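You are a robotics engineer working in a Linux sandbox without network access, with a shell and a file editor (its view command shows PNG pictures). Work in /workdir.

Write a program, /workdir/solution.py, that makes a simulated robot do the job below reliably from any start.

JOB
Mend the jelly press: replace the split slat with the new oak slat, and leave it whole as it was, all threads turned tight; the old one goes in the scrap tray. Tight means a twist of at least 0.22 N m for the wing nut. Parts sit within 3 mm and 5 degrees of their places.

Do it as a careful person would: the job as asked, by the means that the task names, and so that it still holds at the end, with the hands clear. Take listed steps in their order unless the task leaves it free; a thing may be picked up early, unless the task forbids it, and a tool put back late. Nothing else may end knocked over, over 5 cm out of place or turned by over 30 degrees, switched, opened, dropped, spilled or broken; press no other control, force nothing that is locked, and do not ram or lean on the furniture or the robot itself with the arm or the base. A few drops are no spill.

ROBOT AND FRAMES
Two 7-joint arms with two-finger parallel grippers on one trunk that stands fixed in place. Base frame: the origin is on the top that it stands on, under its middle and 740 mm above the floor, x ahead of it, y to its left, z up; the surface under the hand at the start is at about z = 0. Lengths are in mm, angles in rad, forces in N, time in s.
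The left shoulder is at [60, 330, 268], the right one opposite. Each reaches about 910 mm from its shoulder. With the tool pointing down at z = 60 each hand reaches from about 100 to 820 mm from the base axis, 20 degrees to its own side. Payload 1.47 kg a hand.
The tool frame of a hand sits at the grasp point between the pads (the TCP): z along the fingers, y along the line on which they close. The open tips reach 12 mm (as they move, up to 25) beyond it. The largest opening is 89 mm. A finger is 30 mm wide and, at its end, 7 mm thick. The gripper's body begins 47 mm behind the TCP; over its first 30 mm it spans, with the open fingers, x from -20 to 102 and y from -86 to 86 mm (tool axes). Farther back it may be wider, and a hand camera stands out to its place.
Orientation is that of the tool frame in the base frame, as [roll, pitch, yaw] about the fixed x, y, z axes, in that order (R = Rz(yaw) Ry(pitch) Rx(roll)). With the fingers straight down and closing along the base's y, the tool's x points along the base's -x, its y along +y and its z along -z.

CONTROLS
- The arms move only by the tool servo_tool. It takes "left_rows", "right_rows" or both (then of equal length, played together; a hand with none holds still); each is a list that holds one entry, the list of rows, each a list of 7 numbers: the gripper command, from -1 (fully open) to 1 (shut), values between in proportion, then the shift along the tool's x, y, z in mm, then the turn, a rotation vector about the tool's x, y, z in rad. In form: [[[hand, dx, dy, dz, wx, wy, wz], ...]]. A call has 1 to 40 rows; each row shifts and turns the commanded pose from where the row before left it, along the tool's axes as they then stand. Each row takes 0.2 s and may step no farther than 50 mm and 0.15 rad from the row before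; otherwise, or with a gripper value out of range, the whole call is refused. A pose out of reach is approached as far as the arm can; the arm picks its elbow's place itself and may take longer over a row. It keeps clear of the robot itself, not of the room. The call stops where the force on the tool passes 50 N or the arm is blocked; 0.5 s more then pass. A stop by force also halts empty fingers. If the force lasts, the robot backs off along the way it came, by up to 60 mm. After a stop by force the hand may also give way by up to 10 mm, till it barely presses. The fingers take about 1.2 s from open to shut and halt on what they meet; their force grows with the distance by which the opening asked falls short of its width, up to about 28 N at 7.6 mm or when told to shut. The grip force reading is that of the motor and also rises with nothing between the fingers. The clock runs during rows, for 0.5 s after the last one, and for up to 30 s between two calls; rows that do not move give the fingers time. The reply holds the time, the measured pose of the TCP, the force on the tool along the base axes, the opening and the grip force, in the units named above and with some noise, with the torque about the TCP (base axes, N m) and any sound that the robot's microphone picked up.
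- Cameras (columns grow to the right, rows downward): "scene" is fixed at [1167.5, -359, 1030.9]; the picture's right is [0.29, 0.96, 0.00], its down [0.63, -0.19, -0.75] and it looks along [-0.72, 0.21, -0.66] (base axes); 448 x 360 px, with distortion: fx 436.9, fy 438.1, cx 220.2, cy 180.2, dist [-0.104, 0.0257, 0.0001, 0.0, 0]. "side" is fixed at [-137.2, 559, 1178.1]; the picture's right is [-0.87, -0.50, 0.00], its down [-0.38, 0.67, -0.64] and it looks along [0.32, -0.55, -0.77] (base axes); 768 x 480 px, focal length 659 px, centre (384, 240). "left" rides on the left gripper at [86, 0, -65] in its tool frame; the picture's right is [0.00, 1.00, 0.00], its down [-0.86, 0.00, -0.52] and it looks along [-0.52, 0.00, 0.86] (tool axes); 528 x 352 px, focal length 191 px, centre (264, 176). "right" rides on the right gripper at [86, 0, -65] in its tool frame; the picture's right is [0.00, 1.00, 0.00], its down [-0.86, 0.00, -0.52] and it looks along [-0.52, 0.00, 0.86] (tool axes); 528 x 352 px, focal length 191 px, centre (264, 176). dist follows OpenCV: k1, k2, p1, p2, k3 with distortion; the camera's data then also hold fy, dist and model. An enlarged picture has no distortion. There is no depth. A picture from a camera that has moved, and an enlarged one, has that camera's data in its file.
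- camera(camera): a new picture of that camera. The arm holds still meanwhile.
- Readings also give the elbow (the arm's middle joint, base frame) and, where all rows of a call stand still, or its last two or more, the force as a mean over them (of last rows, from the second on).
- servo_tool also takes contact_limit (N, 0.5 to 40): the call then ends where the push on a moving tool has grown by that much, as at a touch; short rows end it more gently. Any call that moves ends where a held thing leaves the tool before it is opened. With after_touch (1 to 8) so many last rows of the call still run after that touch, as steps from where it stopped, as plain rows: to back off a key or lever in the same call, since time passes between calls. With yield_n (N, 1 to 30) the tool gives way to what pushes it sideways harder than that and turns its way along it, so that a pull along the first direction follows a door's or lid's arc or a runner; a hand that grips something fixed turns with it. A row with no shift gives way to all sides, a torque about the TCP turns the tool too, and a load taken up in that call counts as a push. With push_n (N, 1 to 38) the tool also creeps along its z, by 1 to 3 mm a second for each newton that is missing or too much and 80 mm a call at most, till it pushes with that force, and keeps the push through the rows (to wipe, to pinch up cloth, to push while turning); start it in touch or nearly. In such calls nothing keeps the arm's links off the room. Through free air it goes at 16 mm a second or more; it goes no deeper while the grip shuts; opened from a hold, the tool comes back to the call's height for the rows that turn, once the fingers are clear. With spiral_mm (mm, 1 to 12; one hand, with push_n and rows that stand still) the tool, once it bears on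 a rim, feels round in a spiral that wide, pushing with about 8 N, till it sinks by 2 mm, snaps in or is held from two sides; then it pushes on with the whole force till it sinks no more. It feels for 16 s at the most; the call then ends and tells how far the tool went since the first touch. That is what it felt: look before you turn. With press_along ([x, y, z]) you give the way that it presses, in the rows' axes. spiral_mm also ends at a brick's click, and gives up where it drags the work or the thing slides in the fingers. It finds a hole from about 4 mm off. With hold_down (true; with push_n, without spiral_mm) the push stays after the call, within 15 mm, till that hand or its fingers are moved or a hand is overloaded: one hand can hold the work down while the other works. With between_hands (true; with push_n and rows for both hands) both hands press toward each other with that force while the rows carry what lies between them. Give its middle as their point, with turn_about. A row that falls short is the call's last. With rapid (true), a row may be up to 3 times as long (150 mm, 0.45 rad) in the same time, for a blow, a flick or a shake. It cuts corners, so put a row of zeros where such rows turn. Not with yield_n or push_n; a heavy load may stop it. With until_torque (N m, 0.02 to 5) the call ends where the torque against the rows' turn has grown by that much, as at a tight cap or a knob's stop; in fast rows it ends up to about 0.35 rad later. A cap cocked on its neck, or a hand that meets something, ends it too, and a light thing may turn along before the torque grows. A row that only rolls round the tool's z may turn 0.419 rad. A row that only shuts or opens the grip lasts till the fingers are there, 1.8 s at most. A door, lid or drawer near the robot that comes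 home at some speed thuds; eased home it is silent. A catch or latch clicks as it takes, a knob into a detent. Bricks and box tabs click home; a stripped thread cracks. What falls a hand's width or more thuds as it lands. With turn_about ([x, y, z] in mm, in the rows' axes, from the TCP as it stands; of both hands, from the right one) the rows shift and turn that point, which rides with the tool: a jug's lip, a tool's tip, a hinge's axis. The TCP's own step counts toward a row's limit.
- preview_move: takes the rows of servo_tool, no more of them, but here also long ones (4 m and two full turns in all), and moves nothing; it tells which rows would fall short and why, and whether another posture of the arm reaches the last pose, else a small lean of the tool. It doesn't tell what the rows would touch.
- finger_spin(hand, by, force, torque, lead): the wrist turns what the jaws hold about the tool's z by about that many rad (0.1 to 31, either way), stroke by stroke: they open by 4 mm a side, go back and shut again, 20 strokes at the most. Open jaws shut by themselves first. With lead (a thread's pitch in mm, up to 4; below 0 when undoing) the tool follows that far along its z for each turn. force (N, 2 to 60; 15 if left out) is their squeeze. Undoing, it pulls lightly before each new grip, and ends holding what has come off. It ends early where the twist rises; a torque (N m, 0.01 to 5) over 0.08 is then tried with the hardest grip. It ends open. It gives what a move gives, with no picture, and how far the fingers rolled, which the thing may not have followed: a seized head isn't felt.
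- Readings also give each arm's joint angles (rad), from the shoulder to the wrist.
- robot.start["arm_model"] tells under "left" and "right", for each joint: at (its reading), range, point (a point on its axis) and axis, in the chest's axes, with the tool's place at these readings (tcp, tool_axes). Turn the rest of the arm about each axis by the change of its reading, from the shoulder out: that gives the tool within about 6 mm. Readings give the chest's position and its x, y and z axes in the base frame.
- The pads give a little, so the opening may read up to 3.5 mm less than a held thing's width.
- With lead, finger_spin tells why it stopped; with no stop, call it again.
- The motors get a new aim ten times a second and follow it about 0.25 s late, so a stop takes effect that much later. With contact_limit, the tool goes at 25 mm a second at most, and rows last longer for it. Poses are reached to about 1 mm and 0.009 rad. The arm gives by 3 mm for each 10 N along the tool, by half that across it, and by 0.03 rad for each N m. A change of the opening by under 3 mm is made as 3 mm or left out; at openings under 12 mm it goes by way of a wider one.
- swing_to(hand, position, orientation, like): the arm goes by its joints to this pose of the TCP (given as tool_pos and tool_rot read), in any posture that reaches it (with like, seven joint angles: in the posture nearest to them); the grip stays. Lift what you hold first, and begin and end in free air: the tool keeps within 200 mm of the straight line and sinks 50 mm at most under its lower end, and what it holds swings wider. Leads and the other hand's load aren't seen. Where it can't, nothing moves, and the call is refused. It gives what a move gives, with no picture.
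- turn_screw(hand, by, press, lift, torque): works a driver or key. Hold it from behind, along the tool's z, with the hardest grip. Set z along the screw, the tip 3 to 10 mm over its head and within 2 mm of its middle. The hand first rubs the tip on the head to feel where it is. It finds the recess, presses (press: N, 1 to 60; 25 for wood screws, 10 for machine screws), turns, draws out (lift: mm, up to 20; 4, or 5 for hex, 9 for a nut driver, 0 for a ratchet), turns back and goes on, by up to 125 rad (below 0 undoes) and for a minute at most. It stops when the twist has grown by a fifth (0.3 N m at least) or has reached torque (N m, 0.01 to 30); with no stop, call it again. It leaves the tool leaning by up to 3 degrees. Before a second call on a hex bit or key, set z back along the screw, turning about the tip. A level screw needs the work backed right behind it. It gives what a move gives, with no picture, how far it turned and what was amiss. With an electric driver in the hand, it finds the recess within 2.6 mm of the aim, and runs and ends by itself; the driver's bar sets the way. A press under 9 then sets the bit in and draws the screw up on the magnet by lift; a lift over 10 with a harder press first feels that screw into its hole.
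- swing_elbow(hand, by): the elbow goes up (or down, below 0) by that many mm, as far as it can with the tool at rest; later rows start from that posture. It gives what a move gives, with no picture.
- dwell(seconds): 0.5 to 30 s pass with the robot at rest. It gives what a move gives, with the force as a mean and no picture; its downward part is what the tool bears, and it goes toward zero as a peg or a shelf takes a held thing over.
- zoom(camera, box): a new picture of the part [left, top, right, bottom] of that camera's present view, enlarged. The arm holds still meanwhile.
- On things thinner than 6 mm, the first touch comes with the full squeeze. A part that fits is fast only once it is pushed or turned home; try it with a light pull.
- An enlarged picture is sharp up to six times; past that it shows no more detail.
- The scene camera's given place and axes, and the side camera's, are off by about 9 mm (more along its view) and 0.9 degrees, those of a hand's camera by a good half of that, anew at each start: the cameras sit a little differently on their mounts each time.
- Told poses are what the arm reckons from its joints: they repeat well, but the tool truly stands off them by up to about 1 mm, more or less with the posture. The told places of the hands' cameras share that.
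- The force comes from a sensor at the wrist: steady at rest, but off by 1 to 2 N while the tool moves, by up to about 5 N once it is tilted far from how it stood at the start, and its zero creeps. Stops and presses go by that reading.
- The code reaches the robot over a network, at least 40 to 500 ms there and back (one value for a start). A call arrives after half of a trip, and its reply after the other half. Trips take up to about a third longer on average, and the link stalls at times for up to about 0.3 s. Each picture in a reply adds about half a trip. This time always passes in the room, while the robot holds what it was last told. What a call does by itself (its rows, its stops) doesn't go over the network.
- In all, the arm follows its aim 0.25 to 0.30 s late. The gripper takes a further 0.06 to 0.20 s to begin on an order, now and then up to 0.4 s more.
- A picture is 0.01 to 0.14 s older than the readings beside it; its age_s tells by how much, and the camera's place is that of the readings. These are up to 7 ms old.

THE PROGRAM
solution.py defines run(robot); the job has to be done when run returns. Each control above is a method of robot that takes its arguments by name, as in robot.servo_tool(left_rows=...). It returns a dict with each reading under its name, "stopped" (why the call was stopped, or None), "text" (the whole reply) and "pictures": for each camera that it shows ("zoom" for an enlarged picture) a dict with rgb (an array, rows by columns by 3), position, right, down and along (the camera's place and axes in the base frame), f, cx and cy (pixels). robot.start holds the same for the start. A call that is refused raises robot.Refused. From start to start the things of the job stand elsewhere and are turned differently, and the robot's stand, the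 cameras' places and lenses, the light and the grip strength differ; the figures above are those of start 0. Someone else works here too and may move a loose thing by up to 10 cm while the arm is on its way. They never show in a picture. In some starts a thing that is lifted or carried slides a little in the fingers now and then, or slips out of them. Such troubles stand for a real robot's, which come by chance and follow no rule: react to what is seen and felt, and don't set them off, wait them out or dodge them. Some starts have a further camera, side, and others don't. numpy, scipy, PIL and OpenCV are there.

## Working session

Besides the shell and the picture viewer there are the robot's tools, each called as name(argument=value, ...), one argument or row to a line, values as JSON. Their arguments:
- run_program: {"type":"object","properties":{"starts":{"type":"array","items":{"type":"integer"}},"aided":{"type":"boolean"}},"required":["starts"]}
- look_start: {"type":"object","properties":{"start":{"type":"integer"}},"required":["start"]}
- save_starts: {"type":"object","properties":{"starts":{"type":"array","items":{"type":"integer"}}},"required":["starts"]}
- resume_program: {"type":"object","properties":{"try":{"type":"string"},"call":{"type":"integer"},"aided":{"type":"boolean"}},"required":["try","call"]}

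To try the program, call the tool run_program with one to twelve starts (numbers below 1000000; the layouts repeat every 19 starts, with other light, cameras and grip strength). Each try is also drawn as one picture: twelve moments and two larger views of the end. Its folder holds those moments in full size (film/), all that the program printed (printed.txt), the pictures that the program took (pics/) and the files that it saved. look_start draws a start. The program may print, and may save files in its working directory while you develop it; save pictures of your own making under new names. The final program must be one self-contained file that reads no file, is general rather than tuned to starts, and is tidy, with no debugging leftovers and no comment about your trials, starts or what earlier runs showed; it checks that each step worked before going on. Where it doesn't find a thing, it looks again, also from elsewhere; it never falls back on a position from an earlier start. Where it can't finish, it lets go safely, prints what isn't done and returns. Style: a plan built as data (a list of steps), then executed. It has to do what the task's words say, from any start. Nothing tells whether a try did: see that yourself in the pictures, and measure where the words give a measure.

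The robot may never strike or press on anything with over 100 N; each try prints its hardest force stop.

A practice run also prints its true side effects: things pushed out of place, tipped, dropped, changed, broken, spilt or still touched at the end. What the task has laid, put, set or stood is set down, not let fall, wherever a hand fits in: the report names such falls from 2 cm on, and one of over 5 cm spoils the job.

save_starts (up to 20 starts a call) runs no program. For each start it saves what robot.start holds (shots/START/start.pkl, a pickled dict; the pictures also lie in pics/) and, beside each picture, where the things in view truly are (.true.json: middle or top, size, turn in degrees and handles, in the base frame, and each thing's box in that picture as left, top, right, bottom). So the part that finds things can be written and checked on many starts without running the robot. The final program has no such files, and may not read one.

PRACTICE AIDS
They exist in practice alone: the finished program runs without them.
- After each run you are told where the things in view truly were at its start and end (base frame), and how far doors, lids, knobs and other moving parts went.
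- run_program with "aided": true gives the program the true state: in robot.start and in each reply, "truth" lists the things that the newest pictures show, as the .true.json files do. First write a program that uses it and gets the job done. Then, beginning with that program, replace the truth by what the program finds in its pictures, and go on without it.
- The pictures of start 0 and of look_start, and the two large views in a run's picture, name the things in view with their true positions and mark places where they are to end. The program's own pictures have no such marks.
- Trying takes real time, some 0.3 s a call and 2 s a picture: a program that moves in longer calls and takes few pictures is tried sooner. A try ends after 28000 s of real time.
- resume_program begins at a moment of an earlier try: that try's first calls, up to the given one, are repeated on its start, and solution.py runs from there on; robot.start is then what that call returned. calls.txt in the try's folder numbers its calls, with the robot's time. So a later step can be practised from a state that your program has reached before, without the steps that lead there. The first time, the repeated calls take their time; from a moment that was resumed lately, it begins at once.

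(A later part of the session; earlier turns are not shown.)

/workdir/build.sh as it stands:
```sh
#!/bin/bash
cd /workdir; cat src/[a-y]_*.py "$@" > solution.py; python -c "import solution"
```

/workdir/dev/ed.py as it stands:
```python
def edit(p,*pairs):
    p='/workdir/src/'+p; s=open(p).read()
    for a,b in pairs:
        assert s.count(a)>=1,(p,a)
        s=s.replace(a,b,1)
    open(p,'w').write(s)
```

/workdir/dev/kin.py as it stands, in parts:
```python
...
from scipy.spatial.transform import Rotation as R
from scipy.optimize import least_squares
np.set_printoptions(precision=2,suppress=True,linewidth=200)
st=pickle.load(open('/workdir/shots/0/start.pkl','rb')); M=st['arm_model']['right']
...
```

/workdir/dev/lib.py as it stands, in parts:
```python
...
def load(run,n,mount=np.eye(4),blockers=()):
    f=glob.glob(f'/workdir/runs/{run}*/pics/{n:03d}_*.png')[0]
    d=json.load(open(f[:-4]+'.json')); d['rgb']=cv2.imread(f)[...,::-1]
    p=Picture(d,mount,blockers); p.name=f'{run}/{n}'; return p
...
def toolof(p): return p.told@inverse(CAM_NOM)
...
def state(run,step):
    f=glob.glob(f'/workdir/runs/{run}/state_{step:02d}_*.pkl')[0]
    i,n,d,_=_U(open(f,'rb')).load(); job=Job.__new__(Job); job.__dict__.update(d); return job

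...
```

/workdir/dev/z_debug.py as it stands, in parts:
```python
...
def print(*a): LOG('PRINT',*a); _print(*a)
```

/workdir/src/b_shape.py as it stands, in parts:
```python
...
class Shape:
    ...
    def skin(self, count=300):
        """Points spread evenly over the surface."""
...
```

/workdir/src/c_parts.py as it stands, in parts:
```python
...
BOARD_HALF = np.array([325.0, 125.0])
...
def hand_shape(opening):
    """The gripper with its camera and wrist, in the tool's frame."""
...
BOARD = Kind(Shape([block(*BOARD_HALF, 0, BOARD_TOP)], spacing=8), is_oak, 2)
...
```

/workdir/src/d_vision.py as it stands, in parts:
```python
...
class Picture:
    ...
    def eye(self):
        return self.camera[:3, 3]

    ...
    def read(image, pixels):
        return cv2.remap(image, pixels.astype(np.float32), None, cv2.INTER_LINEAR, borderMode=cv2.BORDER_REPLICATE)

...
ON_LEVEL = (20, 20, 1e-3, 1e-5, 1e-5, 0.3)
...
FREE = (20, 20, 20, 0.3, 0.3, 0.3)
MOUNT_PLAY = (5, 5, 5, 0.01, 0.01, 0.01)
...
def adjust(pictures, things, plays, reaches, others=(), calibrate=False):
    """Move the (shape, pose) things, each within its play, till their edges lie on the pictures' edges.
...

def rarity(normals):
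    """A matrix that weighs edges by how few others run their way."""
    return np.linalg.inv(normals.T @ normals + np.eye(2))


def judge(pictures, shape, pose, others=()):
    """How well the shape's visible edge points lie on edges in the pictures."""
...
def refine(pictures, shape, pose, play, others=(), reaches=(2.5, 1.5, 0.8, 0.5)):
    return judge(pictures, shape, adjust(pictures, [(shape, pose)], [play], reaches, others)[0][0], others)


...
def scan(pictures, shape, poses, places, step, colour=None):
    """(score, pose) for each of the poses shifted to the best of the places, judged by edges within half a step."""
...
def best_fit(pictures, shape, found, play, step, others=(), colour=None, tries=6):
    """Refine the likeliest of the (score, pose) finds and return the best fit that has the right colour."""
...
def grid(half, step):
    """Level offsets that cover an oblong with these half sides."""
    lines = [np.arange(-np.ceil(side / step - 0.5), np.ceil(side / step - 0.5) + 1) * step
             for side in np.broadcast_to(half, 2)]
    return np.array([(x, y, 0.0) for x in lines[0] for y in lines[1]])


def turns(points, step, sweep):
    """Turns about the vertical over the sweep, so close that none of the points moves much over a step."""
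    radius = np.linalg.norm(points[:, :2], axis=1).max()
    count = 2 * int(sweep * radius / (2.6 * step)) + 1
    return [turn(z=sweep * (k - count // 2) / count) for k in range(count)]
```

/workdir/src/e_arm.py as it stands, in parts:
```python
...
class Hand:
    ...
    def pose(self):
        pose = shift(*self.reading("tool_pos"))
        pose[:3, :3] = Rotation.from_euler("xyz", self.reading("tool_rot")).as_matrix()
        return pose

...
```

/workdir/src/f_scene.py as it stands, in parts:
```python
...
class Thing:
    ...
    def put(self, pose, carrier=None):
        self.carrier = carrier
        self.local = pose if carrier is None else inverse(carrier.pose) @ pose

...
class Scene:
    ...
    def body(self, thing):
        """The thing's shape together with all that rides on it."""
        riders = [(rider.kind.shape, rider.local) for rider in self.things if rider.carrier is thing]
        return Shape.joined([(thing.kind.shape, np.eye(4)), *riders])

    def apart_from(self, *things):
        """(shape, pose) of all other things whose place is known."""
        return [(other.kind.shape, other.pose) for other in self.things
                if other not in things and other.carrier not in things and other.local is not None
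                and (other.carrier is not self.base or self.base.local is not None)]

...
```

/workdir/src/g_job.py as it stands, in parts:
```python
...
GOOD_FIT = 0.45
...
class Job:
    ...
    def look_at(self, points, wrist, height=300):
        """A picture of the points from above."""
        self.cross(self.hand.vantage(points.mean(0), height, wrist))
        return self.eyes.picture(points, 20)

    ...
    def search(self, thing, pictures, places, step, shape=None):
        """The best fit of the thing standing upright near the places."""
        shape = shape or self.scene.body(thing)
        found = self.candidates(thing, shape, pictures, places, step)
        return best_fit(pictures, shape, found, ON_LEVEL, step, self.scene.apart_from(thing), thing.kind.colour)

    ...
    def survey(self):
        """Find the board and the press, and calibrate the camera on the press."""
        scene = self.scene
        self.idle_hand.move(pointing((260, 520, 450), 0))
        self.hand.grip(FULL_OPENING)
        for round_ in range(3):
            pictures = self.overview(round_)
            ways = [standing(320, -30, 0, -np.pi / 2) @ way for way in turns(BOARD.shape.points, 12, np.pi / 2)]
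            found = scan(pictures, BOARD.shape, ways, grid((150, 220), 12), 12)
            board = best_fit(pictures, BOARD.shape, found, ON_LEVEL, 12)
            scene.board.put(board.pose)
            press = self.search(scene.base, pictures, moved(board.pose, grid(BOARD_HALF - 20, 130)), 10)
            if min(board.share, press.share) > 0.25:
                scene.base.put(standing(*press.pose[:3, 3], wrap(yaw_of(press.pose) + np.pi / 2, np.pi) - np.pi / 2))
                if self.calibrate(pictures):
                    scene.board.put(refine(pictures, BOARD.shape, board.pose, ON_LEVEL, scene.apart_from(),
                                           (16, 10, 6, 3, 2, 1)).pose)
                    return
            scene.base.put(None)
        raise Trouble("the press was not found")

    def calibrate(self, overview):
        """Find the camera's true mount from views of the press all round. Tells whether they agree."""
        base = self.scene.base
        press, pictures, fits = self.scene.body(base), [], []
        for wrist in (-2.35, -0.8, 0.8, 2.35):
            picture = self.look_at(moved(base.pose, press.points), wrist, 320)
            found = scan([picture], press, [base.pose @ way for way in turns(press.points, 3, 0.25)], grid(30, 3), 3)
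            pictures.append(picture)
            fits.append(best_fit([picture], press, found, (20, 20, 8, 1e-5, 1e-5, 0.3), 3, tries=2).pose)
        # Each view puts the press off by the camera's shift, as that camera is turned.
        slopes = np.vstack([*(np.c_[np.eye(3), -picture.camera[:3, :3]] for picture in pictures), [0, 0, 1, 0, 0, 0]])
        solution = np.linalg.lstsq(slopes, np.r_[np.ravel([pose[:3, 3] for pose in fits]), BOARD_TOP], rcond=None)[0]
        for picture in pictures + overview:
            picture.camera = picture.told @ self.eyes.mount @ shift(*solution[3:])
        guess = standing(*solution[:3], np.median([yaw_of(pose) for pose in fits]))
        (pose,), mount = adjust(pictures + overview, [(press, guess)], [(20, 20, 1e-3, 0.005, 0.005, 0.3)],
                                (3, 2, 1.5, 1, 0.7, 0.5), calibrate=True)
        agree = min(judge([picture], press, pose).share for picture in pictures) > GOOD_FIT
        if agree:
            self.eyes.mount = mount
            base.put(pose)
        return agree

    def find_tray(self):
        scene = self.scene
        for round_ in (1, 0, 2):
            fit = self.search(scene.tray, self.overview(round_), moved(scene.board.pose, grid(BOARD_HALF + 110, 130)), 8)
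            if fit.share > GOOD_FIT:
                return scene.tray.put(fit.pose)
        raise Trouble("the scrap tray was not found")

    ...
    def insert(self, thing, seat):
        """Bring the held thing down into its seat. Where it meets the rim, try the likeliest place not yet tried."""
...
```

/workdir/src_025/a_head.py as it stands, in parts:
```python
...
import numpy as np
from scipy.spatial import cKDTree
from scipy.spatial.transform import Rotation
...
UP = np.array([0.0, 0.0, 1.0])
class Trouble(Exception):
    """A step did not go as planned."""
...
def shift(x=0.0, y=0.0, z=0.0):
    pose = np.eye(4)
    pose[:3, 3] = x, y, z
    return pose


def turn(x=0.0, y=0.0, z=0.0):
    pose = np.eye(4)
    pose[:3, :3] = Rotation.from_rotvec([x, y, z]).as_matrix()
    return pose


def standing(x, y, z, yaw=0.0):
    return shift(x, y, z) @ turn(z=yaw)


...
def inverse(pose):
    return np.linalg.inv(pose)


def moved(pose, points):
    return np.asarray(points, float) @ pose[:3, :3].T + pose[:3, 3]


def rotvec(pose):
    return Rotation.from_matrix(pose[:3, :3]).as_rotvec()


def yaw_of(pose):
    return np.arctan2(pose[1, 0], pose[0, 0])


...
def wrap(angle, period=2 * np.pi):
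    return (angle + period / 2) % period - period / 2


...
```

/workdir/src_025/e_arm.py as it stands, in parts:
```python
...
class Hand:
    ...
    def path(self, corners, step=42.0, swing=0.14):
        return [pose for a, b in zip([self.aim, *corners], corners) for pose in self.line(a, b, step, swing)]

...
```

```bash
cd /workdir && cat dev/ed.py && python - <<'EOF'
import sys; sys.path.insert(0,'dev')
from ed import edit
edit('g_job.py',
('''            ways = [standing(320, -30, 0, -np.pi / 2) @ way for way in turns(BOARD.shape.points, 12, np.pi / 2)]
            found = scan(pictures, BOARD.shape, ways, grid((150, 220), 12), 12)
            board = best_fit(pictures, BOARD.shape, found, ON_LEVEL, 12)
            scene.board.put(board.pose)
            press = self.search(scene.base, pictures, moved(board.pose, grid(BOARD_HALF - 20, 130)), 10)
            if min(board.share, press.share) > 0.25:
                scene.base.put(standing(*press.pose[:3, 3], wrap(yaw_of(press.pose) + np.pi / 2, np.pi) - np.pi / 2))
                if self.calibrate(pictures):
                    scene.board.put(refine(pictures, BOARD.shape, board.pose, ON_LEVEL, scene.apart_from(),
                                           (16, 10, 6, 3, 2, 1)).pose)
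                    return
            scene.base.put(None)
        raise Trouble("the press was not found")
''','''            self.find_board(pictures)
            press = self.search(scene.base, pictures, moved(scene.board.pose, grid(BOARD_HALF - 20, 130)), 10)
            if press.count:
                scene.base.put(standing(*press.pose[:3, 3], wrap(yaw_of(press.pose) + np.pi / 2, np.pi) - np.pi / 2))
                if self.calibrate(pictures) and self.find_board(pictures):
                    return
            scene.base.put(None)
        raise Trouble("the press was not found")

    def find_board(self, pictures):
        """Take over the board's likeliest pose. Tells whether the pictures bear it out."""
        ways = [standing(320, -30, 0, -np.pi / 2) @ way for way in turns(BOARD.shape.points, 12, np.pi / 2)]
        found = scan(pictures, BOARD.shape, ways, grid((150, 220), 12), 12)
        fit = best_fit(pictures, BOARD.shape, found, ON_LEVEL, 12, self.scene.apart_from())
        self.scene.board.put(fit.pose)
        return fit.share > GOOD_FIT
'''),
('''            found = scan([picture], press, [base.pose @ way for way in turns(press.points, 3, 0.25)], grid(30, 3), 3)
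            pictures.append(picture)
            fits.append(best_fit([picture], press, found, (20, 20, 8, 1e-5, 1e-5, 0.3), 3, tries=2).pose)
''','''            found = scan([picture], press, [base.pose @ way for way in turns(press.points, 3, 0.4)], offsets, 3)
            pictures.append(picture)
            fits.append(best_fit([picture], press, found, (20, 20, 20, 0.015, 0.015, 0.3), 3, tries=3).pose)
'''),
('''        press, pictures, fits = self.scene.body(base), [], []
''','''        press, pictures, fits = self.scene.body(base), [], []
        offsets = np.vstack([grid(45, 3) + height * UP for height in np.arange(-30, 31, 4)])
'''))
EOF
cat > dev/t9.py <<'EOF'
exec(open('/workdir/dev/lib.py').read())
import sys
runs=sorted(r[5:] for r in glob.glob('runs/02[2578]_start*'))
part=int(sys.argv[1]); amp=float(sys.argv[2]); rng=np.random.default_rng(part+int(amp*10))
class H:
    def move(s,*a): pass
    def grip(s,*a): pass
for r in runs[part::2]:
    fs=sorted(glob.glob(f'runs/{r}/pics/*.png')); ns=[int(f.split('/')[-1][:3]) for f in fs if not f.split('/')[-1].startswith('000') and len(f.split('/')[-1].split('_')[0])==3][:6]
    try: ref=state(r,1); M=ref.eyes.mount; B=ref.scene.base.pose; BO=ref.scene.board.pose
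    except Exception: M=np.eye(4); B=BO=np.eye(4)
    E=shift(*(rng.normal(size=3)*[5,5,9]*amp))@turn(*rng.normal(size=3)*.006*amp) if amp else M
    P=[]
    for n in ns:
        p=load(r,n); p.blockers=[(hand_shape(89),toolof(p))]; p.told=p.told@M@inverse(E); p.camera=p.told; P.append(p)
    job=Job.__new__(Job); job.scene=Scene(); job.idle_hand=job.hand=H(); job.eyes=H(); job.eyes.mount=np.eye(4)
    Q=P[2:]
    def ov(k):
        if k: raise Trouble('again')
        return P[:2]
    job.overview=ov; job.look_at=lambda *a: Q.pop(0)
    t=time.time()
    try: job.survey(); ok='ok'
    except Trouble as e: ok='FAIL'
    d=inverse(E)@job.eyes.mount
    print(r,ok,'E',E[:3,3].round(1),np.degrees(rotvec(E)).round(1),'err',d[:3,3].round(1),np.degrees(rotvec(d)).round(2),'board',(job.scene.board.pose-BO)[:2,3].round(1),'%.0fs'%(time.time()-t),flush=True)
EOF
export OMP_NUM_THREADS=1 OPENBLAS_NUM_THREADS=1; python dev/t9.py 0 1.5 > /tmp/o0 2>&1 & python dev/t9.py 1 1.5 > /tmp/o1 2>&1; wait; cat /tmp/o0 /tmp/o1
```

```text
def edit(p,*pairs):
    p='/workdir/src/'+p; s=open(p).read()
    for a,b in pairs:
        assert s.count(a)>=1,(p,a)
        s=s.replace(a,b,1)
    open(p,'w').write(s)
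022_start19 ok E [-10.7  -7.    5.3] [-0.3  0.3  0.4] err [0.1 0.  0. ] [ 0.01 -0.01 -0.  ] board [-0.  -0.1] 12s
022_start21 FAIL E [-10.8   7.6  -8. ] [ 1.1  0.4 -0.3] err [10.8 -7.4  8.3] [-1.08 -0.38  0.28] board [4.2 6.9] 11s
022_start26 ok E [1.5 1.6 4.4] [0.7 0.3 0.9] err [ 0.  -0.1 -0. ] [-0.02  0.   -0.03] board [ 0.  -0.1] 14s
022_start29 ok E [  4.8  -1.3 -20.6] [-0.8  0.1  0.4] err [-0.   0.1  0. ] [ 0.02  0.   -0.  ] board [-0.1  0. ] 12s
022_start34 ok E [10.8 -4.6  1. ] [-0.4 -0.2 -1.2] err [ 0.7  0.  -0.1] [-0.01 -0.26  0.63] board [ 2.  -0.2] 11s
022_start36 ok E [ 5.5 -5.4 -1. ] [ 0.2  0.2 -0.7] err [ 1.2 -0.1  0. ] [-0.   -0.41  0.61] board [ 1.7 -0.7] 12s
025_start2 ok E [11.4  5.7  6.8] [-0.3 -0.8 -0.8] err [-0.1  0.1  0. ] [0.02 0.02 0.02] board [-0.   0.1] 13s
025_start25 ok E [-1.6  1.2 -9.5] [0.9 0.2 0.5] err [-0.2 -0.1 -0.1] [-0.02  0.08 -0.14] board [-0.2 -0.1] 11s
025_start32 ok E [ 6.8 -8.  13.4] [ 0.2 -0.7  0.4] err [-0.9 -0.  -0. ] [-0.01  0.29 -0.44] board [0.1 0.4] 12s
025_start37 ok E [ 8.   7.3 14.2] [-0.7 -0.1 -0.3] err [-0.   0.1  0.1] [0.03 0.01 0.02] board [-0.1  0.1] 13s
027_start39 ok E [ 0.4  0.8 15.2] [ 0.4 -0.4  0.5] err [-0. -0. -0.] [-0.01  0.02 -0.02] board [0.1 0.1] 13s
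027_start42 ok E [ 12.2   2.3 -20.3] [-0.3 -0.1 -0.8] err [-0.  0.  0.] [0.01 0.   0.02] board [-0.   0.1] 16s
027_start45 ok E [-1.  -9.5 10.7] [ 0.4 -0.  -0.6] err [-0. -0.  0.] [-0.  0. -0.] board [0. 0.] 13s
027_start48 ok E [ 2.2 -4.8 -9.3] [ 0.6 -0.4 -0.7] err [ 0.2 -0.3 -0.3] [-0.03 -0.05  0.04] board [-0.5 -0.1] 18s
028_start50 FAIL E [ 5.9 13.3 21.7] [ 0.4  1.1 -0.2] err [ -5.5 -13.5 -21.7] [-0.4  -1.08  0.18] board [290.3 -78.9] 14s
028_start52 ok E [16.3 15.7 -4.6] [ 0.2 -0.7 -0.5] err [-0.   0.   0.1] [0.02 0.01 0.01] board [-0.1  0.1] 17s
028_start54 ok E [ 4.2 -8.7  2.9] [0.2 0.1 0.5] err [-0.  0. -0.] [ 0.01  0.01 -0.01] board [-0.  0.] 16s
022_start20 ok E [-4.5  4.7 14. ] [ 0.5  0.9 -0.2] err [ 0.  0. -0.] [ 0.   -0.01  0.01] board [-0.  -0.1] 13s
022_start25 ok E [  4.1  -2.7 -19.2] [-0.4  0.1 -0.5] err [-0.1  0.1 -0. ] [ 0.02  0.03 -0.02] board [-0.1  0.2] 11s
022_start28 ok E [-1.4  8.4  7.7] [ 0.3  0.2 -0.1] err [-0.  -0.  -0.1] [-0.01  0.   -0.  ] board [ 0. -0.] 12s
022_start30 ok E [-14.    7.4 -20.3] [ 0.1 -0.1  0.1] err [ 0. -0. -0.] [-0.01  0.   -0.01] board [0. 0.] 12s
022_start35 ok E [ 1.9 -2.5 12.2] [-0.7  0.4 -0.9] err [0. 0. 0.] [ 0.   -0.01  0.02] board [-0. -0.] 12s
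022_start37 FAIL E [ 8.9 -3.8  5. ] [ 0.8 -1.1 -0.2] err [-9.   3.7 -4.9] [-0.78  1.12  0.16] board [ 6.5 -2.9] 11s
025_start21 ok E [ 4.3  6.7 18.3] [0.3 0.3 0.1] err [ 0. -0. -0.] [-0. -0.  0.] board [ 0. -0.] 14s
025_start31 ok E [ 2.   0.5 13.4] [0.1 0.3 0.8] err [-0.  -0.  -0.1] [-0.01  0.01 -0.02] board [ 0.  -0.1] 12s
025_start36 ok E [ 8.8 -2.6 -1.4] [ 0.4 -0.3 -0.9] err [ 1.4 -0.1  0.1] [ 0.01 -0.45  0.61] board [1.  0.1] 12s
025_start7 ok E [-7.6  4.  -2.8] [-0.2  0.4 -0.5] err [ 0.1  0.  -0. ] [ 0.01 -0.03 -0.  ] board [-0.  -0.1] 12s
027_start40 ok E [17.   0.2 -4.4] [ 1.1 -0.6 -0.3] err [-1.  -1.7 -1.2] [-0.38  0.17  0.04] board [1.2 0.8] 15s
027_start44 ok E [-0.7 -7.2 -4.6] [ 0.3  0.1 -0. ] err [ 0.1 -0.   0. ] [ 0.   -0.02  0.04] board [0. 0.] 12s
027_start47 FAIL E [ 7.4 14.1 21.1] [-1.1  0.7  0.4] err [ -7.2 -13.7 -21.5] [ 1.08 -0.71 -0.4 ] board [-30.1  -0.9] 15s
027_start49 ok E [ 3.1 -7.4 -6.1] [-0.1 -0.7  0.6] err [-0.1 -0.1  0. ] [-0.01  0.03 -0.02] board [0.  0.1] 17s
028_start51 ok E [  6.7  -0.1 -12.8] [0.7 0.3 0.5] err [ 0.  -0.1 -0.1] [-0.01 -0.   -0.01] board [ 0.  -0.1] 16s
028_start53 FAIL E [-3.1 18.  -1.9] [ 1.  -1.   0.2] err [  3.1 -17.9   2.1] [-1.01  1.03 -0.16] board [-8.4 16.6] 16s
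028_start55 ok E [  0.6 -18.9  -8.7] [-0.6 -0.7 -0.4] err [-0.3  0.4  0.1] [0.07 0.04 0.06] board [-0.2  0.4] 15s
```

```bash
cd /workdir && python - <<'EOF'
import sys; sys.path.insert(0,'dev')
from ed import edit
s=open('src/g_job.py').read()
a=s.index('    def calibrate(self'); b=s.index('    def find_tray')
s=s[:a]+'''    def calibrate(self, overview):
        """Find the camera's true mount from views of the press all round. Tells whether they agree."""
        base = self.scene.base
        press, pictures, fits = self.scene.body(base), [], []
        poses = [base.pose @ way for way in turns(press.points, 3, 0.4)]
        offsets = np.vstack([grid(45, 3) + height * UP for height in np.arange(-30, 31, 4)])
        for wrist in (-2.35, -0.8, 0.8, 2.35):
            view = [self.look_at(moved(base.pose, press.points), wrist, 320)]
            fit = best_fit(view, press, scan(view, press, poses, offsets, 3), FREE, 3, tries=3)
            pictures += view
            fits.append(refine(view, press, fit.pose, FREE, (), (4, 3, 2, 1)).pose)
        guess, mount = reconcile(pictures, fits, press.skin(30), base.pose)
        for picture in pictures + overview:
            picture.camera = picture.told @ mount
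        (pose,), mount = adjust(pictures + overview, [(press, guess)], [(20, 20, 1e-3, 0.005, 0.005, 0.3)],
                                (4, 4, 3, 2, 1.5, 1, 0.7, 0.5), calibrate=True)
        agree = min(judge([picture], press, pose).share for picture in pictures) > GOOD_FIT
        if agree:
            self.eyes.mount = mount
            base.put(pose)
        return agree

'''+s[b:]
open('src/g_job.py','w').write(s)
edit('d_vision.py',('def rarity(normals):','''def reconcile(pictures, fits, points, guess):
    """One upright pose near the guess, and the camera's mount, that explain the pose fitted to each picture."""
    def unpack(values):
        return guess @ standing(*values[:2], 0, values[2]), shift(*values[3:6]) @ turn(*values[6:])

    def misses(values):
        pose, mount = unpack(values)
        apart = [moved(inverse(picture.told @ mount) @ pose, points) - moved(inverse(picture.camera) @ fit, points)
                 for picture, fit in zip(pictures, fits)]
        return np.r_[np.ravel(apart), values[3:] / MOUNT_PLAY]

    return unpack(least_squares(misses, np.zeros(9), loss="soft_l1", x_scale="jac").x)


def rarity(normals):'''))
edit('a_head.py',('from scipy.spatial import cKDTree','from scipy.optimize import least_squares\nfrom scipy.spatial import cKDTree'))
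EOF
export OMP_NUM_THREADS=1 OPENBLAS_NUM_THREADS=1; python dev/t9.py 0 1.5 > /tmp/o0 2>&1 & python dev/t9.py 1 1.5 > /tmp/o1 2>&1; wait; cat /tmp/o0 /tmp/o1 | cut -c1-150
```

```text
022_start19 ok E [-10.7  -7.    5.3] [-0.3  0.3  0.4] err [ 0.  0. -0.] [-0.   -0.01  0.  ] board [ 0. -0.] 19s
022_start21 ok E [-10.8   7.6  -8. ] [ 1.1  0.4 -0.3] err [-0. -0. -0.] [-0. -0.  0.] board [ 0. -0.] 19s
022_start26 ok E [1.5 1.6 4.4] [0.7 0.3 0.9] err [-0.  0. -0.] [-0.01  0.01 -0.03] board [-0.  0.] 18s
022_start29 ok E [  4.8  -1.3 -20.6] [-0.8  0.1  0.4] err [-0.  0.  0.] [ 0.    0.01 -0.01] board [-0.  0.] 17s
022_start34 ok E [10.8 -4.6  1. ] [-0.4 -0.2 -1.2] err [ 0.  0. -0.] [ 0.   -0.    0.01] board [-0.  0.] 15s
022_start36 ok E [ 5.5 -5.4 -1. ] [ 0.2  0.2 -0.7] err [ 1.2 -0.1  0. ] [-0.   -0.41  0.61] board [ 1.7 -0.7] 16s
025_start2 ok E [11.4  5.7  6.8] [-0.3 -0.8 -0.8] err [ 0.  0. -0.] [ 0. -0.  0.] board [ 0. -0.] 17s
025_start25 ok E [-1.6  1.2 -9.5] [0.9 0.2 0.5] err [-0.3  0.1 -0.1] [ 0.01  0.09 -0.13] board [-0.3 -0. ] 15s
025_start32 ok E [ 6.8 -8.  13.4] [ 0.2 -0.7  0.4] err [-0.1 -0.1 -0. ] [-0.02  0.01 -0.01] board [ 0.2 -0. ] 15s
025_start37 ok E [ 8.   7.3 14.2] [-0.7 -0.1 -0.3] err [-0. -0. -0.] [-0.    0.01 -0.  ] board [-0.   0.1] 16s
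027_start39 ok E [ 0.4  0.8 15.2] [ 0.4 -0.4  0.5] err [-0. -0.  0.] [-0.    0.01 -0.02] board [0. 0.] 17s
027_start42 ok E [ 12.2   2.3 -20.3] [-0.3 -0.1 -0.8] err [-0.  0. -0.] [-0.    0.    0.01] board [0. 0.] 16s
027_start45 ok E [-1.  -9.5 10.7] [ 0.4 -0.  -0.6] err [-0. -0. -0.] [-0.01  0.   -0.01] board [ 0. -0.] 17s
027_start48 ok E [ 2.2 -4.8 -9.3] [ 0.6 -0.4 -0.7] err [ 0.4 -0.2 -0.2] [ 0.   -0.08  0.01] board [-0.6 -0.3] 18s
028_start50 FAIL E [ 5.9 13.3 21.7] [ 0.4  1.1 -0.2] err [ -5.5 -13.5 -21.7] [-0.4  -1.08  0.18] board [290.3 -78.9] 15s
028_start52 ok E [16.3 15.7 -4.6] [ 0.2 -0.7 -0.5] err [0. 0. 0.] [ 0.01 -0.01  0.  ] board [-0.1 -0. ] 19s
028_start54 ok E [ 4.2 -8.7  2.9] [0.2 0.1 0.5] err [-0. -0. -0.] [-0.    0.01 -0.02] board [ 0. -0.] 18s
022_start20 ok E [-4.5  4.7 14. ] [ 0.5  0.9 -0.2] err [0. 0. 0.] [ 0.   -0.01  0.01] board [-0. -0.] 19s
022_start25 ok E [  4.1  -2.7 -19.2] [-0.4  0.1 -0.5] err [-0.1  0.  -0.1] [-0.    0.04 -0.07] board [-0.1  0.1] 18s
022_start28 ok E [-1.4  8.4  7.7] [ 0.3  0.2 -0.1] err [ 0.  0. -0.] [-0. -0.  0.] board [-0.  -0.1] 17s
022_start30 ok E [-14.    7.4 -20.3] [ 0.1 -0.1  0.1] err [ 0. -0. -0.] [-0.01  0.   -0.01] board [0. 0.] 17s
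022_start35 ok E [ 1.9 -2.5 12.2] [-0.7  0.4 -0.9] err [ 0. -0. -0.] [-0.   -0.01  0.02] board [-0. -0.] 16s
022_start37 ok E [ 8.9 -3.8  5. ] [ 0.8 -1.1 -0.2] err [-0. -0.  0.] [-0.    0.01 -0.01] board [-0.   0.1] 16s
025_start21 ok E [ 4.3  6.7 18.3] [0.3 0.3 0.1] err [0. 0. 0.] [ 0.01 -0.01  0.  ] board [-0. -0.] 17s
025_start31 ok E [ 2.   0.5 13.4] [0.1 0.3 0.8] err [-0.1 -0.  -0. ] [-0.01  0.02 -0.02] board [0.  0.1] 18s
025_start36 ok E [ 8.8 -2.6 -1.4] [ 0.4 -0.3 -0.9] err [ 1.4 -0.1  0.1] [ 0.01 -0.47  0.6 ] board [1.  0.1] 15s
025_start7 ok E [-7.6  4.  -2.8] [-0.2  0.4 -0.5] err [0.1 0.1 0. ] [ 0.01 -0.02  0.  ] board [-0.  -0.1] 15s
027_start40 ok E [17.   0.2 -4.4] [ 1.1 -0.6 -0.3] err [ 0.  -0.1 -0. ] [-0.01  0.   -0.02] board [ 0. -0.] 16s
027_start44 ok E [-0.7 -7.2 -4.6] [ 0.3  0.1 -0. ] err [0.1 0.  0. ] [ 0.01 -0.03  0.05] board [0. 0.] 17s
027_start47 ok E [ 7.4 14.1 21.1] [-1.1  0.7  0.4] err [ 0.   0.1 -0.1] [ 0.01 -0.01  0.  ] board [-0.  -0.1] 16s
027_start49 ok E [ 3.1 -7.4 -6.1] [-0.1 -0.7  0.6] err [-0.1 -0.  -0. ] [-0.    0.01  0.01] board [0.  0.1] 19s
028_start51 ok E [  6.7  -0.1 -12.8] [0.7 0.3 0.5] err [ 0. -0. -0.] [-0.  0. -0.] board [ 0. -0.] 17s
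028_start53 ok E [-3.1 18.  -1.9] [ 1.  -1.   0.2] err [ 0. -0.  0.] [ 0.    0.   -0.01] board [ 0. -0.] 17s
028_start55 ok E [  0.6 -18.9  -8.7] [-0.6 -0.7 -0.4] err [-0.  0. -0.] [ 0.  0. -0.] board [-0. -0.] 16s
```

```bash
cd /workdir && export OMP_NUM_THREADS=1 OPENBLAS_NUM_THREADS=1; sed -i 's/^for r in runs\[part::2\]:/for r in [r for r in runs if len(sys.argv)<4 or r[-2:] in sys.argv[3:]][part::2]:/' dev/t9.py; python dev/t9.py 0 0 50 36 32 > /tmp/o0 2>&1 & python dev/t9.py 1 0 50 36 32 > /tmp/o1 2>&1; wait; cat /tmp/o0 /tmp/o1 | cut -c1-150; for s in 51 52; do echo == $s; grep -v "   t[0-9]" runs/028_start$s/log.txt | sed -n '/INJECT/,$p' | cut -c1-190 | head -70; done
```

```text
022_start36 ok E [-6.9 -1.7  5.1] [-0.1 -0.  -0.2] err [ 1.2 -0.1  0. ] [-0.   -0.41  0.61] board [ 1.7 -0.7] 16s
025_start36 ok E [-7.  -1.8  5.1] [-0.1  0.  -0.3] err [ 1.4 -0.1  0.1] [ 0.   -0.47  0.6 ] board [1.  0.1] 18s
025_start32 ok E [ 1.6 -2.3 -1.3] [-0.   0.3  0. ] err [-0. -0. -0.] [-0.01  0.01 -0.  ] board [ 0.1 -0. ] 16s
028_start50 ok E [0. 0. 0.] [0. 0. 0.] err [ 3.3 -2.2 15.6] [-0.01  0.31  0.35] board [312.3 -59.2] 17s
== 51
 127 INJECT drop second wing nut [ 267.09 -165.81   81.84] y-35.12 t25.91
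 128 PRINT second wing nut: it slipped out of the fingers
 132 FIT fit_near second wing nut 0.00/0.00 0 [0. 0. 0.] y0.00 t0.00 d [-267.09  165.81  -12.  ] 0.2s
 132 FIT fit_near second wing nut 0.00/0.00 0 [0. 0. 0.] y0.00 t0.00 d [-267.09  165.81  -12.  ] 0.4s
 136       NOW wing nut [322.0, 186.0, 202.0] -94.0 0
 136       NOW wing nut [210.0, -135.0, 17.0] 153.0 155
 136       mid [ 207.56 -130.29    8.06]
 136 FIT search_fallen second wing nut 0.31/0.28 344 [ 208.01 -129.85   -2.92] y-10.34 t3.32 d [-59.08  35.96 -14.92] 2.9s
 140       NOW wing nut [322.0, 186.0, 202.0] -94.0 0
 140       NOW wing nut [210.0, -135.0, 17.0] 153.0 155
 140       mid [ 282.44 -273.89   14.56]
 140 FIT search_fallen second wing nut 0.14/0.06 75 [ 286.17 -263.54   14.53] y-19.84 t89.80 d [ 19.08 -97.74   2.53] 2.4s
 144       NOW wing nut [322.0, 186.0, 202.0] -94.0 0
 144       NOW wing nut [210.0, -135.0, 17.0] 153.0 155
 144       mid [ 223.58 -133.11   20.01]
 144 FIT search_fallen second wing nut 0.32/0.25 338 [ 219.26 -143.17   21.02] y157.89 t95.24 d [-47.83  22.64   9.02] 5.1s
 148       NOW wing nut [322.0, 186.0, 202.0] -94.0 0
 148       NOW wing nut [210.0, -135.0, 17.0] 153.0 155
 148       mid [ 280.18 -266.29   24.83]
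 148 FIT search_fallen second wing nut 0.50/0.38 202 [ 291.16 -266.76   24.3 ] y-92.18 t87.26 d [  24.06 -100.95   12.3 ] 3.7s
 150 FIT fit_near press 0.73/0.71 539 [316.52  99.17  12.17] y-93.89 t0.02 d [-0.22 -0.52  0.17] 0.3s
 152 FIT fit_near scrap tray 0.62/0.60 314 [ 368.44 -231.54   13.08] y-11.13 t0.08 d [-0.9  -0.31  1.08] 0.2s
 154 FIT fit_near slat holder 0.85/0.83 100 [ 274.3  -272.29   12.79] y87.46 t0.10 d [-0.31 -0.61  0.79] 0.0s
 156 FIT fit_near new slat 0.90/0.88 135 [ 274.13 -272.28   12.2 ] y87.14 t0.02 d [-0.48 -0.6   0.2 ] 0.1s
 157    preview every row is in reach
 160 PRINT second wing nut: something stood in the way
 163 FIT fit_near second wing nut 0.00/0.00 0 [0. 0. 0.] y0.00 t0.00 d [-291.16  266.76  -24.3 ] 0.1s
 163 FIT fit_near second wing nut 0.39/0.36 95 [ 291.09 -275.08   24.41] y-87.45 t87.31 d [-0.07 -8.32  0.11] 0.4s
 167       NOW wing nut [322.0, 186.0, 202.0] -94.0 0
 167       NOW wing nut [210.0, -135.0, 17.0] 153.0 155
 167       mid [ 214.77 -140.09   24.41]
 167 FIT search_fallen second wing nut 0.25/0.23 363 [ 209.3  -148.71   28.5 ] y150.46 t111.87 d [-81.85 118.04   4.2 ] 3.2s
 171       NOW wing nut [322.0, 186.0, 202.0] -94.0 0
 171       NOW wing nut [210.0, -135.0, 17.0] 153.0 155
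 171       mid [ 292.74 -264.63   26.28]
 171 FIT search_fallen second wing nut 0.39/0.28 217 [ 303.65 -265.48   27.3 ] y-95.38 t95.36 d [12.5   1.28  3.  ] 2.0s
 175       NOW wing nut [322.0, 186.0, 202.0] -94.0 0
 175       NOW wing nut [210.0, -135.0, 17.0] 153.0 155
 175       mid [ 277.89 -283.07   19.47]
 175 FIT search_fallen second wing nut 0.54/0.44 84 [ 278.27 -293.99   18.28] y-176.32 t83.78 d [-12.88 -27.24  -6.02] 2.3s
 177 FIT fit_near press 0.69/0.68 560 [316.52  99.04  12.33] y-93.88 t0.06 d [ 0.   -0.13  0.16] 0.4s
 179 FIT fit_near scrap tray 0.64/0.61 314 [ 368.44 -231.55   13.7 ] y-11.17 t0.15 d [ 0.   -0.01  0.62] 0.1s
 181 FIT fit_near slat holder 0.84/0.80 82 [ 274.67 -272.39   13.05] y87.50 t0.12 d [ 0.38 -0.1   0.27] 0.1s
 183 FIT fit_near new slat 0.89/0.87 135 [ 274.44 -272.34   12.31] y87.18 t0.04 d [ 0.31 -0.06  0.11] 0.1s
 184    preview every row is in reach
 187 FIT fit_near second wing nut 0.00/0.00 0 [0. 0. 0.] y0.00 t0.00 d [-278.27  293.99  -18.28] 0.1s
 187 FIT fit_near second wing nut 0.00/0.00 0 [0. 0. 0.] y0.00 t0.00 d [-278.27  293.99  -18.28] 0.2s
 187 PRINT second wing nut: the second wing nut was not where it had been
 190 FIT fit_near second wing nut 0.37/0.33 39 [ 277.6  -294.94   18.27] y-178.48 t83.78 d [-0.68 -0.94 -0.  ] 0.1s
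 190 FIT fit_near second wing nut 0.00/0.00 0 [0. 0. 0.] y0.00 t0.00 d [-278.27  293.99  -18.28] 0.3s
 194       NOW wing nut [322.0, 186.0, 202.0] -94.0 0
 194       NOW wing nut [210.0, -135.0, 17.0] 153.0 155
 194       mid [ 283.59 -274.69   17.53]
 194 FIT search_fallen second wing nut 0.66/0.12 82 [ 294.35 -274.87   15.25] y-87.48 t78.03 d [16.08 19.13 -3.02] 2.1s
 198       NOW wing nut [322.0, 186.0, 202.0] -94.0 0
 198       NOW wing nut [210.0, -135.0, 17.0] 153.0 155
 198       mid [ 280.28 -278.48    9.4 ]
 198 FIT search_fallen second wing nut 0.33/0.19 93 [ 291.07 -279.54   11.23] y-99.05 t99.60 d [12.8  14.46 -7.05] 1.9s
 202       NOW wing nut [322.0, 186.0, 202.0] -94.0 0
 202       NOW wing nut [210.0, -135.0, 17.0] 153.0 155
 202       mid [ 280.17 -276.     21.27]
 202 FIT search_fallen second wing nut 0.50/0.39 119 [ 291.14 -276.58   21.78] y-92.94 t92.70 d [12.86 17.41  3.51] 1.8s
 204 FIT fit_near press 0.72/0.71 558 [316.44  99.16  12.29] y-93.89 t0.05 d [-0.08  0.11 -0.03] 0.3s
 206 FIT fit_near scrap tray 0.61/0.59 314 [ 368.36 -231.6    13.7 ] y-11.19 t0.20 d [-0.08 -0.05  0.01] 0.1s
 206 FIT fit_near scrap tray 0.61/0.59 314 [ 368.36 -231.6    13.7 ] y-11.19 t0.20 d [-0.08 -0.05  0.01] 0.2s
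 208 FIT fit_near slat holder 0.82/0.78 79 [ 274.7  -271.97   13.2 ] y87.46 t0.16 d [0.03 0.42 0.15] 0.1s
 212 FIT search slat holder 0.78/0.74 184 [ 274.72 -272.1    12.  ] y87.37 t0.00 d [ 0.05  0.29 -1.05] 0.6s
 214 FIT fit_near new slat 0.89/0.87 138 [ 274.22 -271.93   12.4 ] y87.43 t0.08 d [-0.22  0.41  0.09] 0.1s
 215    preview right hand would fall short: row 35, 36 (row 35: joint 2, 4 at its end (1 is at the shoulder); short by 25.0 mm and 0.0 rad; another posture of the arm reaches the last pose)
 216    preview right hand would fall short: row 14, 15, 16, 17, 18, 19, 20 (row 14: the arm would meet the robot's body; short by 37.0 mm and 0.0 rad; another posture of the arm reaches the
== 52
  36 INJECT drop new slat [ 381.14 -288.58   78.08] y93.62 t25.98
  37 PRINT new slat: it slipped out of the fingers
  41 FIT fit_near new slat 0.16/0.14 136 [ 381.08 -288.69   11.95] y100.89 t0.03 d [-0.06 -0.11 -0.05] 0.1s
  41 FIT fit_near new slat 0.39/0.37 125 [ 394.6  -284.15   12.05] y76.54 t0.04 d [13.46  4.43  0.05] 0.4s
  45       NOW oak slat [416.0, -292.0, 16.0] -104.0 90
  45       NOW split slat [260.0, 44.0, 68.0] -82.0 0
  45       mid [ 412.34 -292.27   11.67]
  45 FIT search_fallen new slat 0.82/0.72 266 [ 373.79 -282.99    6.39] y76.23 t82.42 d [-7.35  5.59 -5.61] 3.0s
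  47 FIT fit_near press 0.69/0.68 622 [305.91  49.83  12.1 ] y-81.61 t0.07 d [-0.13 -0.11  0.1 ] 0.2s
  49 FIT fit_near scrap tray 0.52/0.45 314 [ 379.5  -146.26   13.33] y-4.72 t0.01 d [-0.37  0.98  1.33] 0.2s
  49 FIT fit_near scrap tray 0.56/0.50 314 [ 379.57 -144.56   13.  ] y-4.72 t0.11 d [-0.3   2.68  1.  ] 0.4s
  51 FIT fit_near slat holder 0.78/0.66 130 [ 272.53 -216.85   12.87] y91.55 t0.10 d [-0.09  0.03  0.87] 0.1s
  52    preview every row is in reach
  56 FIT fit_near new slat 0.81/0.65 100 [ 373.82 -281.99   15.1 ] y76.10 t88.90 d [0.03 1.   8.71] 0.1s
  61 PRINT new slat: the fingers met something beside the new slat
  64 FIT fit_near new slat 0.74/0.37 153 [ 372.77 -282.04   15.  ] y76.15 t88.87 d [-1.04 -0.05 -0.1 ] 0.1s
  66 FIT fit_near press 0.66/0.64 611 [305.77  50.06  12.02] y-81.66 t0.09 d [-0.15  0.23 -0.08] 0.3s
  68 FIT fit_near scrap tray 0.46/0.36 314 [ 379.44 -143.94   13.49] y-4.67 t0.17 d [-0.12  0.62  0.49] 0.2s
  68 FIT fit_near scrap tray 0.46/0.36 314 [ 379.44 -143.94   13.49] y-4.67 t0.17 d [-0.12  0.62  0.49] 0.2s
  72 FIT search scrap tray 0.49/0.47 628 [ 379.56 -144.13   12.  ] y-5.29 t0.00 d [-0.01  0.43 -1.  ] 1.0s
  74 FIT fit_near slat holder 0.80/0.68 130 [ 272.52 -217.01   13.26] y91.55 t0.17 d [-0.01 -0.17  0.39] 0.1s
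  75    preview every row is in reach
  78 FIT fit_near new slat 0.83/0.81 100 [ 373.6  -281.65   16.44] y76.01 t89.94 d [0.82 0.39 1.44] 0.1s
  83    preview every row is in reach
  86 FIT measure_held new slat 0.81/0.75 80 [ 372.44 -288.6    61.64] y136.87 t1.28 d [2.61 2.09 3.43] 0.2s
  94 FIT fit_near new slat 0.65/0.63 144 [ 367.78 -293.56   12.69] y144.05 t0.06 d [-1.68 -2.76  0.69] 0.1s
  95    preview every row is in reach
 100 FIT fit_near new slat 0.54/0.51 132 [ 368.24 -294.34   11.98] y142.16 t0.14 d [ 0.46 -0.79 -0.02] 0.1s
 100 FIT fit_near new slat 0.86/0.85 170 [ 368.35 -293.79   12.32] y136.19 t0.14 d [ 0.58 -0.23  0.32] 0.3s
 108    preview every row is in reach
 110 FIT measure_held new slat 0.86/0.81 90 [ 369.92 -290.94   55.67] y136.41 t0.33 d [-0.06 -0.09 -0.64] 0.1s
 118 FIT fit_near new slat 0.92/0.85 132 [ 369.53 -290.42   12.51] y136.27 t0.15 d [0.07 0.38 0.51] 0.1s
 118 RECOVERED
 118 === STEP 4 trial 1
 119    preview every row is in reach
 121 FIT fit_near new slat 0.89/0.70 132 [ 369.37 -290.41   12.67] y136.24 t0.12 d [-0.16  0.    0.67] 0.1s
 128 INJECT drop new slat [ 241.58 -175.37  107.51] y14.25 t25.65
 129 PRINT new slat: it slipped out of the fingers
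 133 FIT fit_near new slat 0.09/0.04 151 [ 240.71 -173.14   11.98] y8.97 t0.02 d [-0.82  2.08 -0.02] 0.1s
 133 FIT fit_near new slat 0.12/0.08 146 [ 241.47 -171.76   11.99] y5.10 t0.01 d [-0.06  3.45 -0.01] 0.3s
 137       NOW oak slat [299.0, -184.0, 16.0] 23.0 90
 137       mid [ 298.54 -184.56   17.08]
 137 FIT search_fallen new slat 0.80/0.73 309 [ 283.34 -147.56   16.47] y22.32 t89.14 d [41.81 27.65  4.47] 3.7s
 139 FIT fit_near press 0.68/0.64 624 [305.61  49.85  12.  ] y-81.61 t0.13 d [-0.15 -0.21 -0.02] 0.2s
 141 FIT fit_near scrap tray 0.47/0.38 314 [ 379.46 -144.     12.84] y-4.64 t0.10 d [-0.09  0.13  0.84] 0.2s
 141 FIT fit_near scrap tray 0.47/0.38 314 [ 379.46 -144.     12.84] y-4.64 t0.10 d [-0.09  0.13  0.84] 0.4s
 143 FIT fit_near slat holder 0.83/0.75 130 [ 272.66 -216.71   13.23] y91.52 t0.20 d [ 0.13  0.3  -0.04] 0.1s
 144    preview every row is in reach
 148 FIT fit_near new slat 0.68/0.49 65 [ 272.66 -154.37   17.01] y31.86 t90.06 d [-10.68  -6.8    0.53] 0.1s
 149    preview every row is in reach
 152 FIT fit_near new slat 0.85/0.80 68 [ 283.98 -148.19   16.41] y22.75 t89.94 d [11.32  6.18 -0.6 ] 0.1s
 153    preview every row is in reach
 156 FIT fit_near new slat 0.81/0.75 60 [ 283.45 -147.95   16.73] y22.88 t89.98 d [-0.53  0.24  0.33] 0.1s
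 160 PRINT new slat: the fingers met something beside the new slat
 163 FIT fit_near new slat 0.85/0.76 145 [ 283.52 -147.75   16.72] y22.57 t89.98 d [ 0.07  0.2  -0.01] 0.1s
 165 FIT fit_near press 0.67/0.66 614 [305.84  49.86  11.87] y-81.61 t0.12 d [ 0.22  0.01 -0.13] 0.2s
 167 FIT fit_near scrap tray 0.48/0.39 314 [ 378.85 -143.32   13.12] y-5.00 t0.18 d [-0.61  0.68  0.28] 0.4s
 167 FIT fit_near scrap tray 0.48/0.39 314 [ 378.85 -143.32   13.12] y-5.00 t0.18 d [-0.61  0.68  0.28] 0.5s
 169 FIT fit_near slat holder 0.78/0.67 130 [ 272.62 -216.84   13.36] y91.66 t0.22 d [-0.03 -0.13  0.14] 0.2s
 170    preview every row is in reach
 173 FIT fit_near new slat 0.79/0.71 60 [ 283.83 -147.69   16.66] y22.41 t89.97 d [ 0.32  0.06 -0.07] 0.2s
 176 PRINT new slat: the fingers met something beside the new slat
 179 FIT fit_near new slat 0.83/0.72 145 [ 283.67 -147.86   16.63] y22.52 t89.98 d [-0.16 -0.17 -0.02] 0.1s
 181 FIT fit_near press 0.68/0.67 614 [306.03  49.85  11.85] y-81.61 t0.11 d [ 0.19 -0.01 -0.02] 0.4s
 183 FIT fit_near scrap tray 0.49/0.41 314 [ 379.25 -142.51   13.16] y-5.44 t0.27 d [0.4  0.81 0.04] 0.2s
 183 FIT fit_near scrap tray 0.49/0.41 314 [ 379.25 -142.51   13.16] y-5.44 t0.27 d [0.4  0.81 0.04] 0.6s
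 185 FIT fit_near slat holder 0.78/0.67 130 [ 272.52 -216.83   13.44] y91.62 t0.27 d [-0.1   0.01  0.08] 0.1s
 186    preview every row is in reach
 189 FIT fit_near new slat 0.89/0.79 100 [ 283.23 -147.4    17.66] y22.61 t90.99 d [-0.44  0.46  1.03] 0.1s
 193 PRINT new slat: the fingers met something beside the new slat
```

```bash
cd /workdir && ./build.sh dev/z_debug.py && rm -rf src_029 && cp -r src src_029
```

```text
(no output)
```

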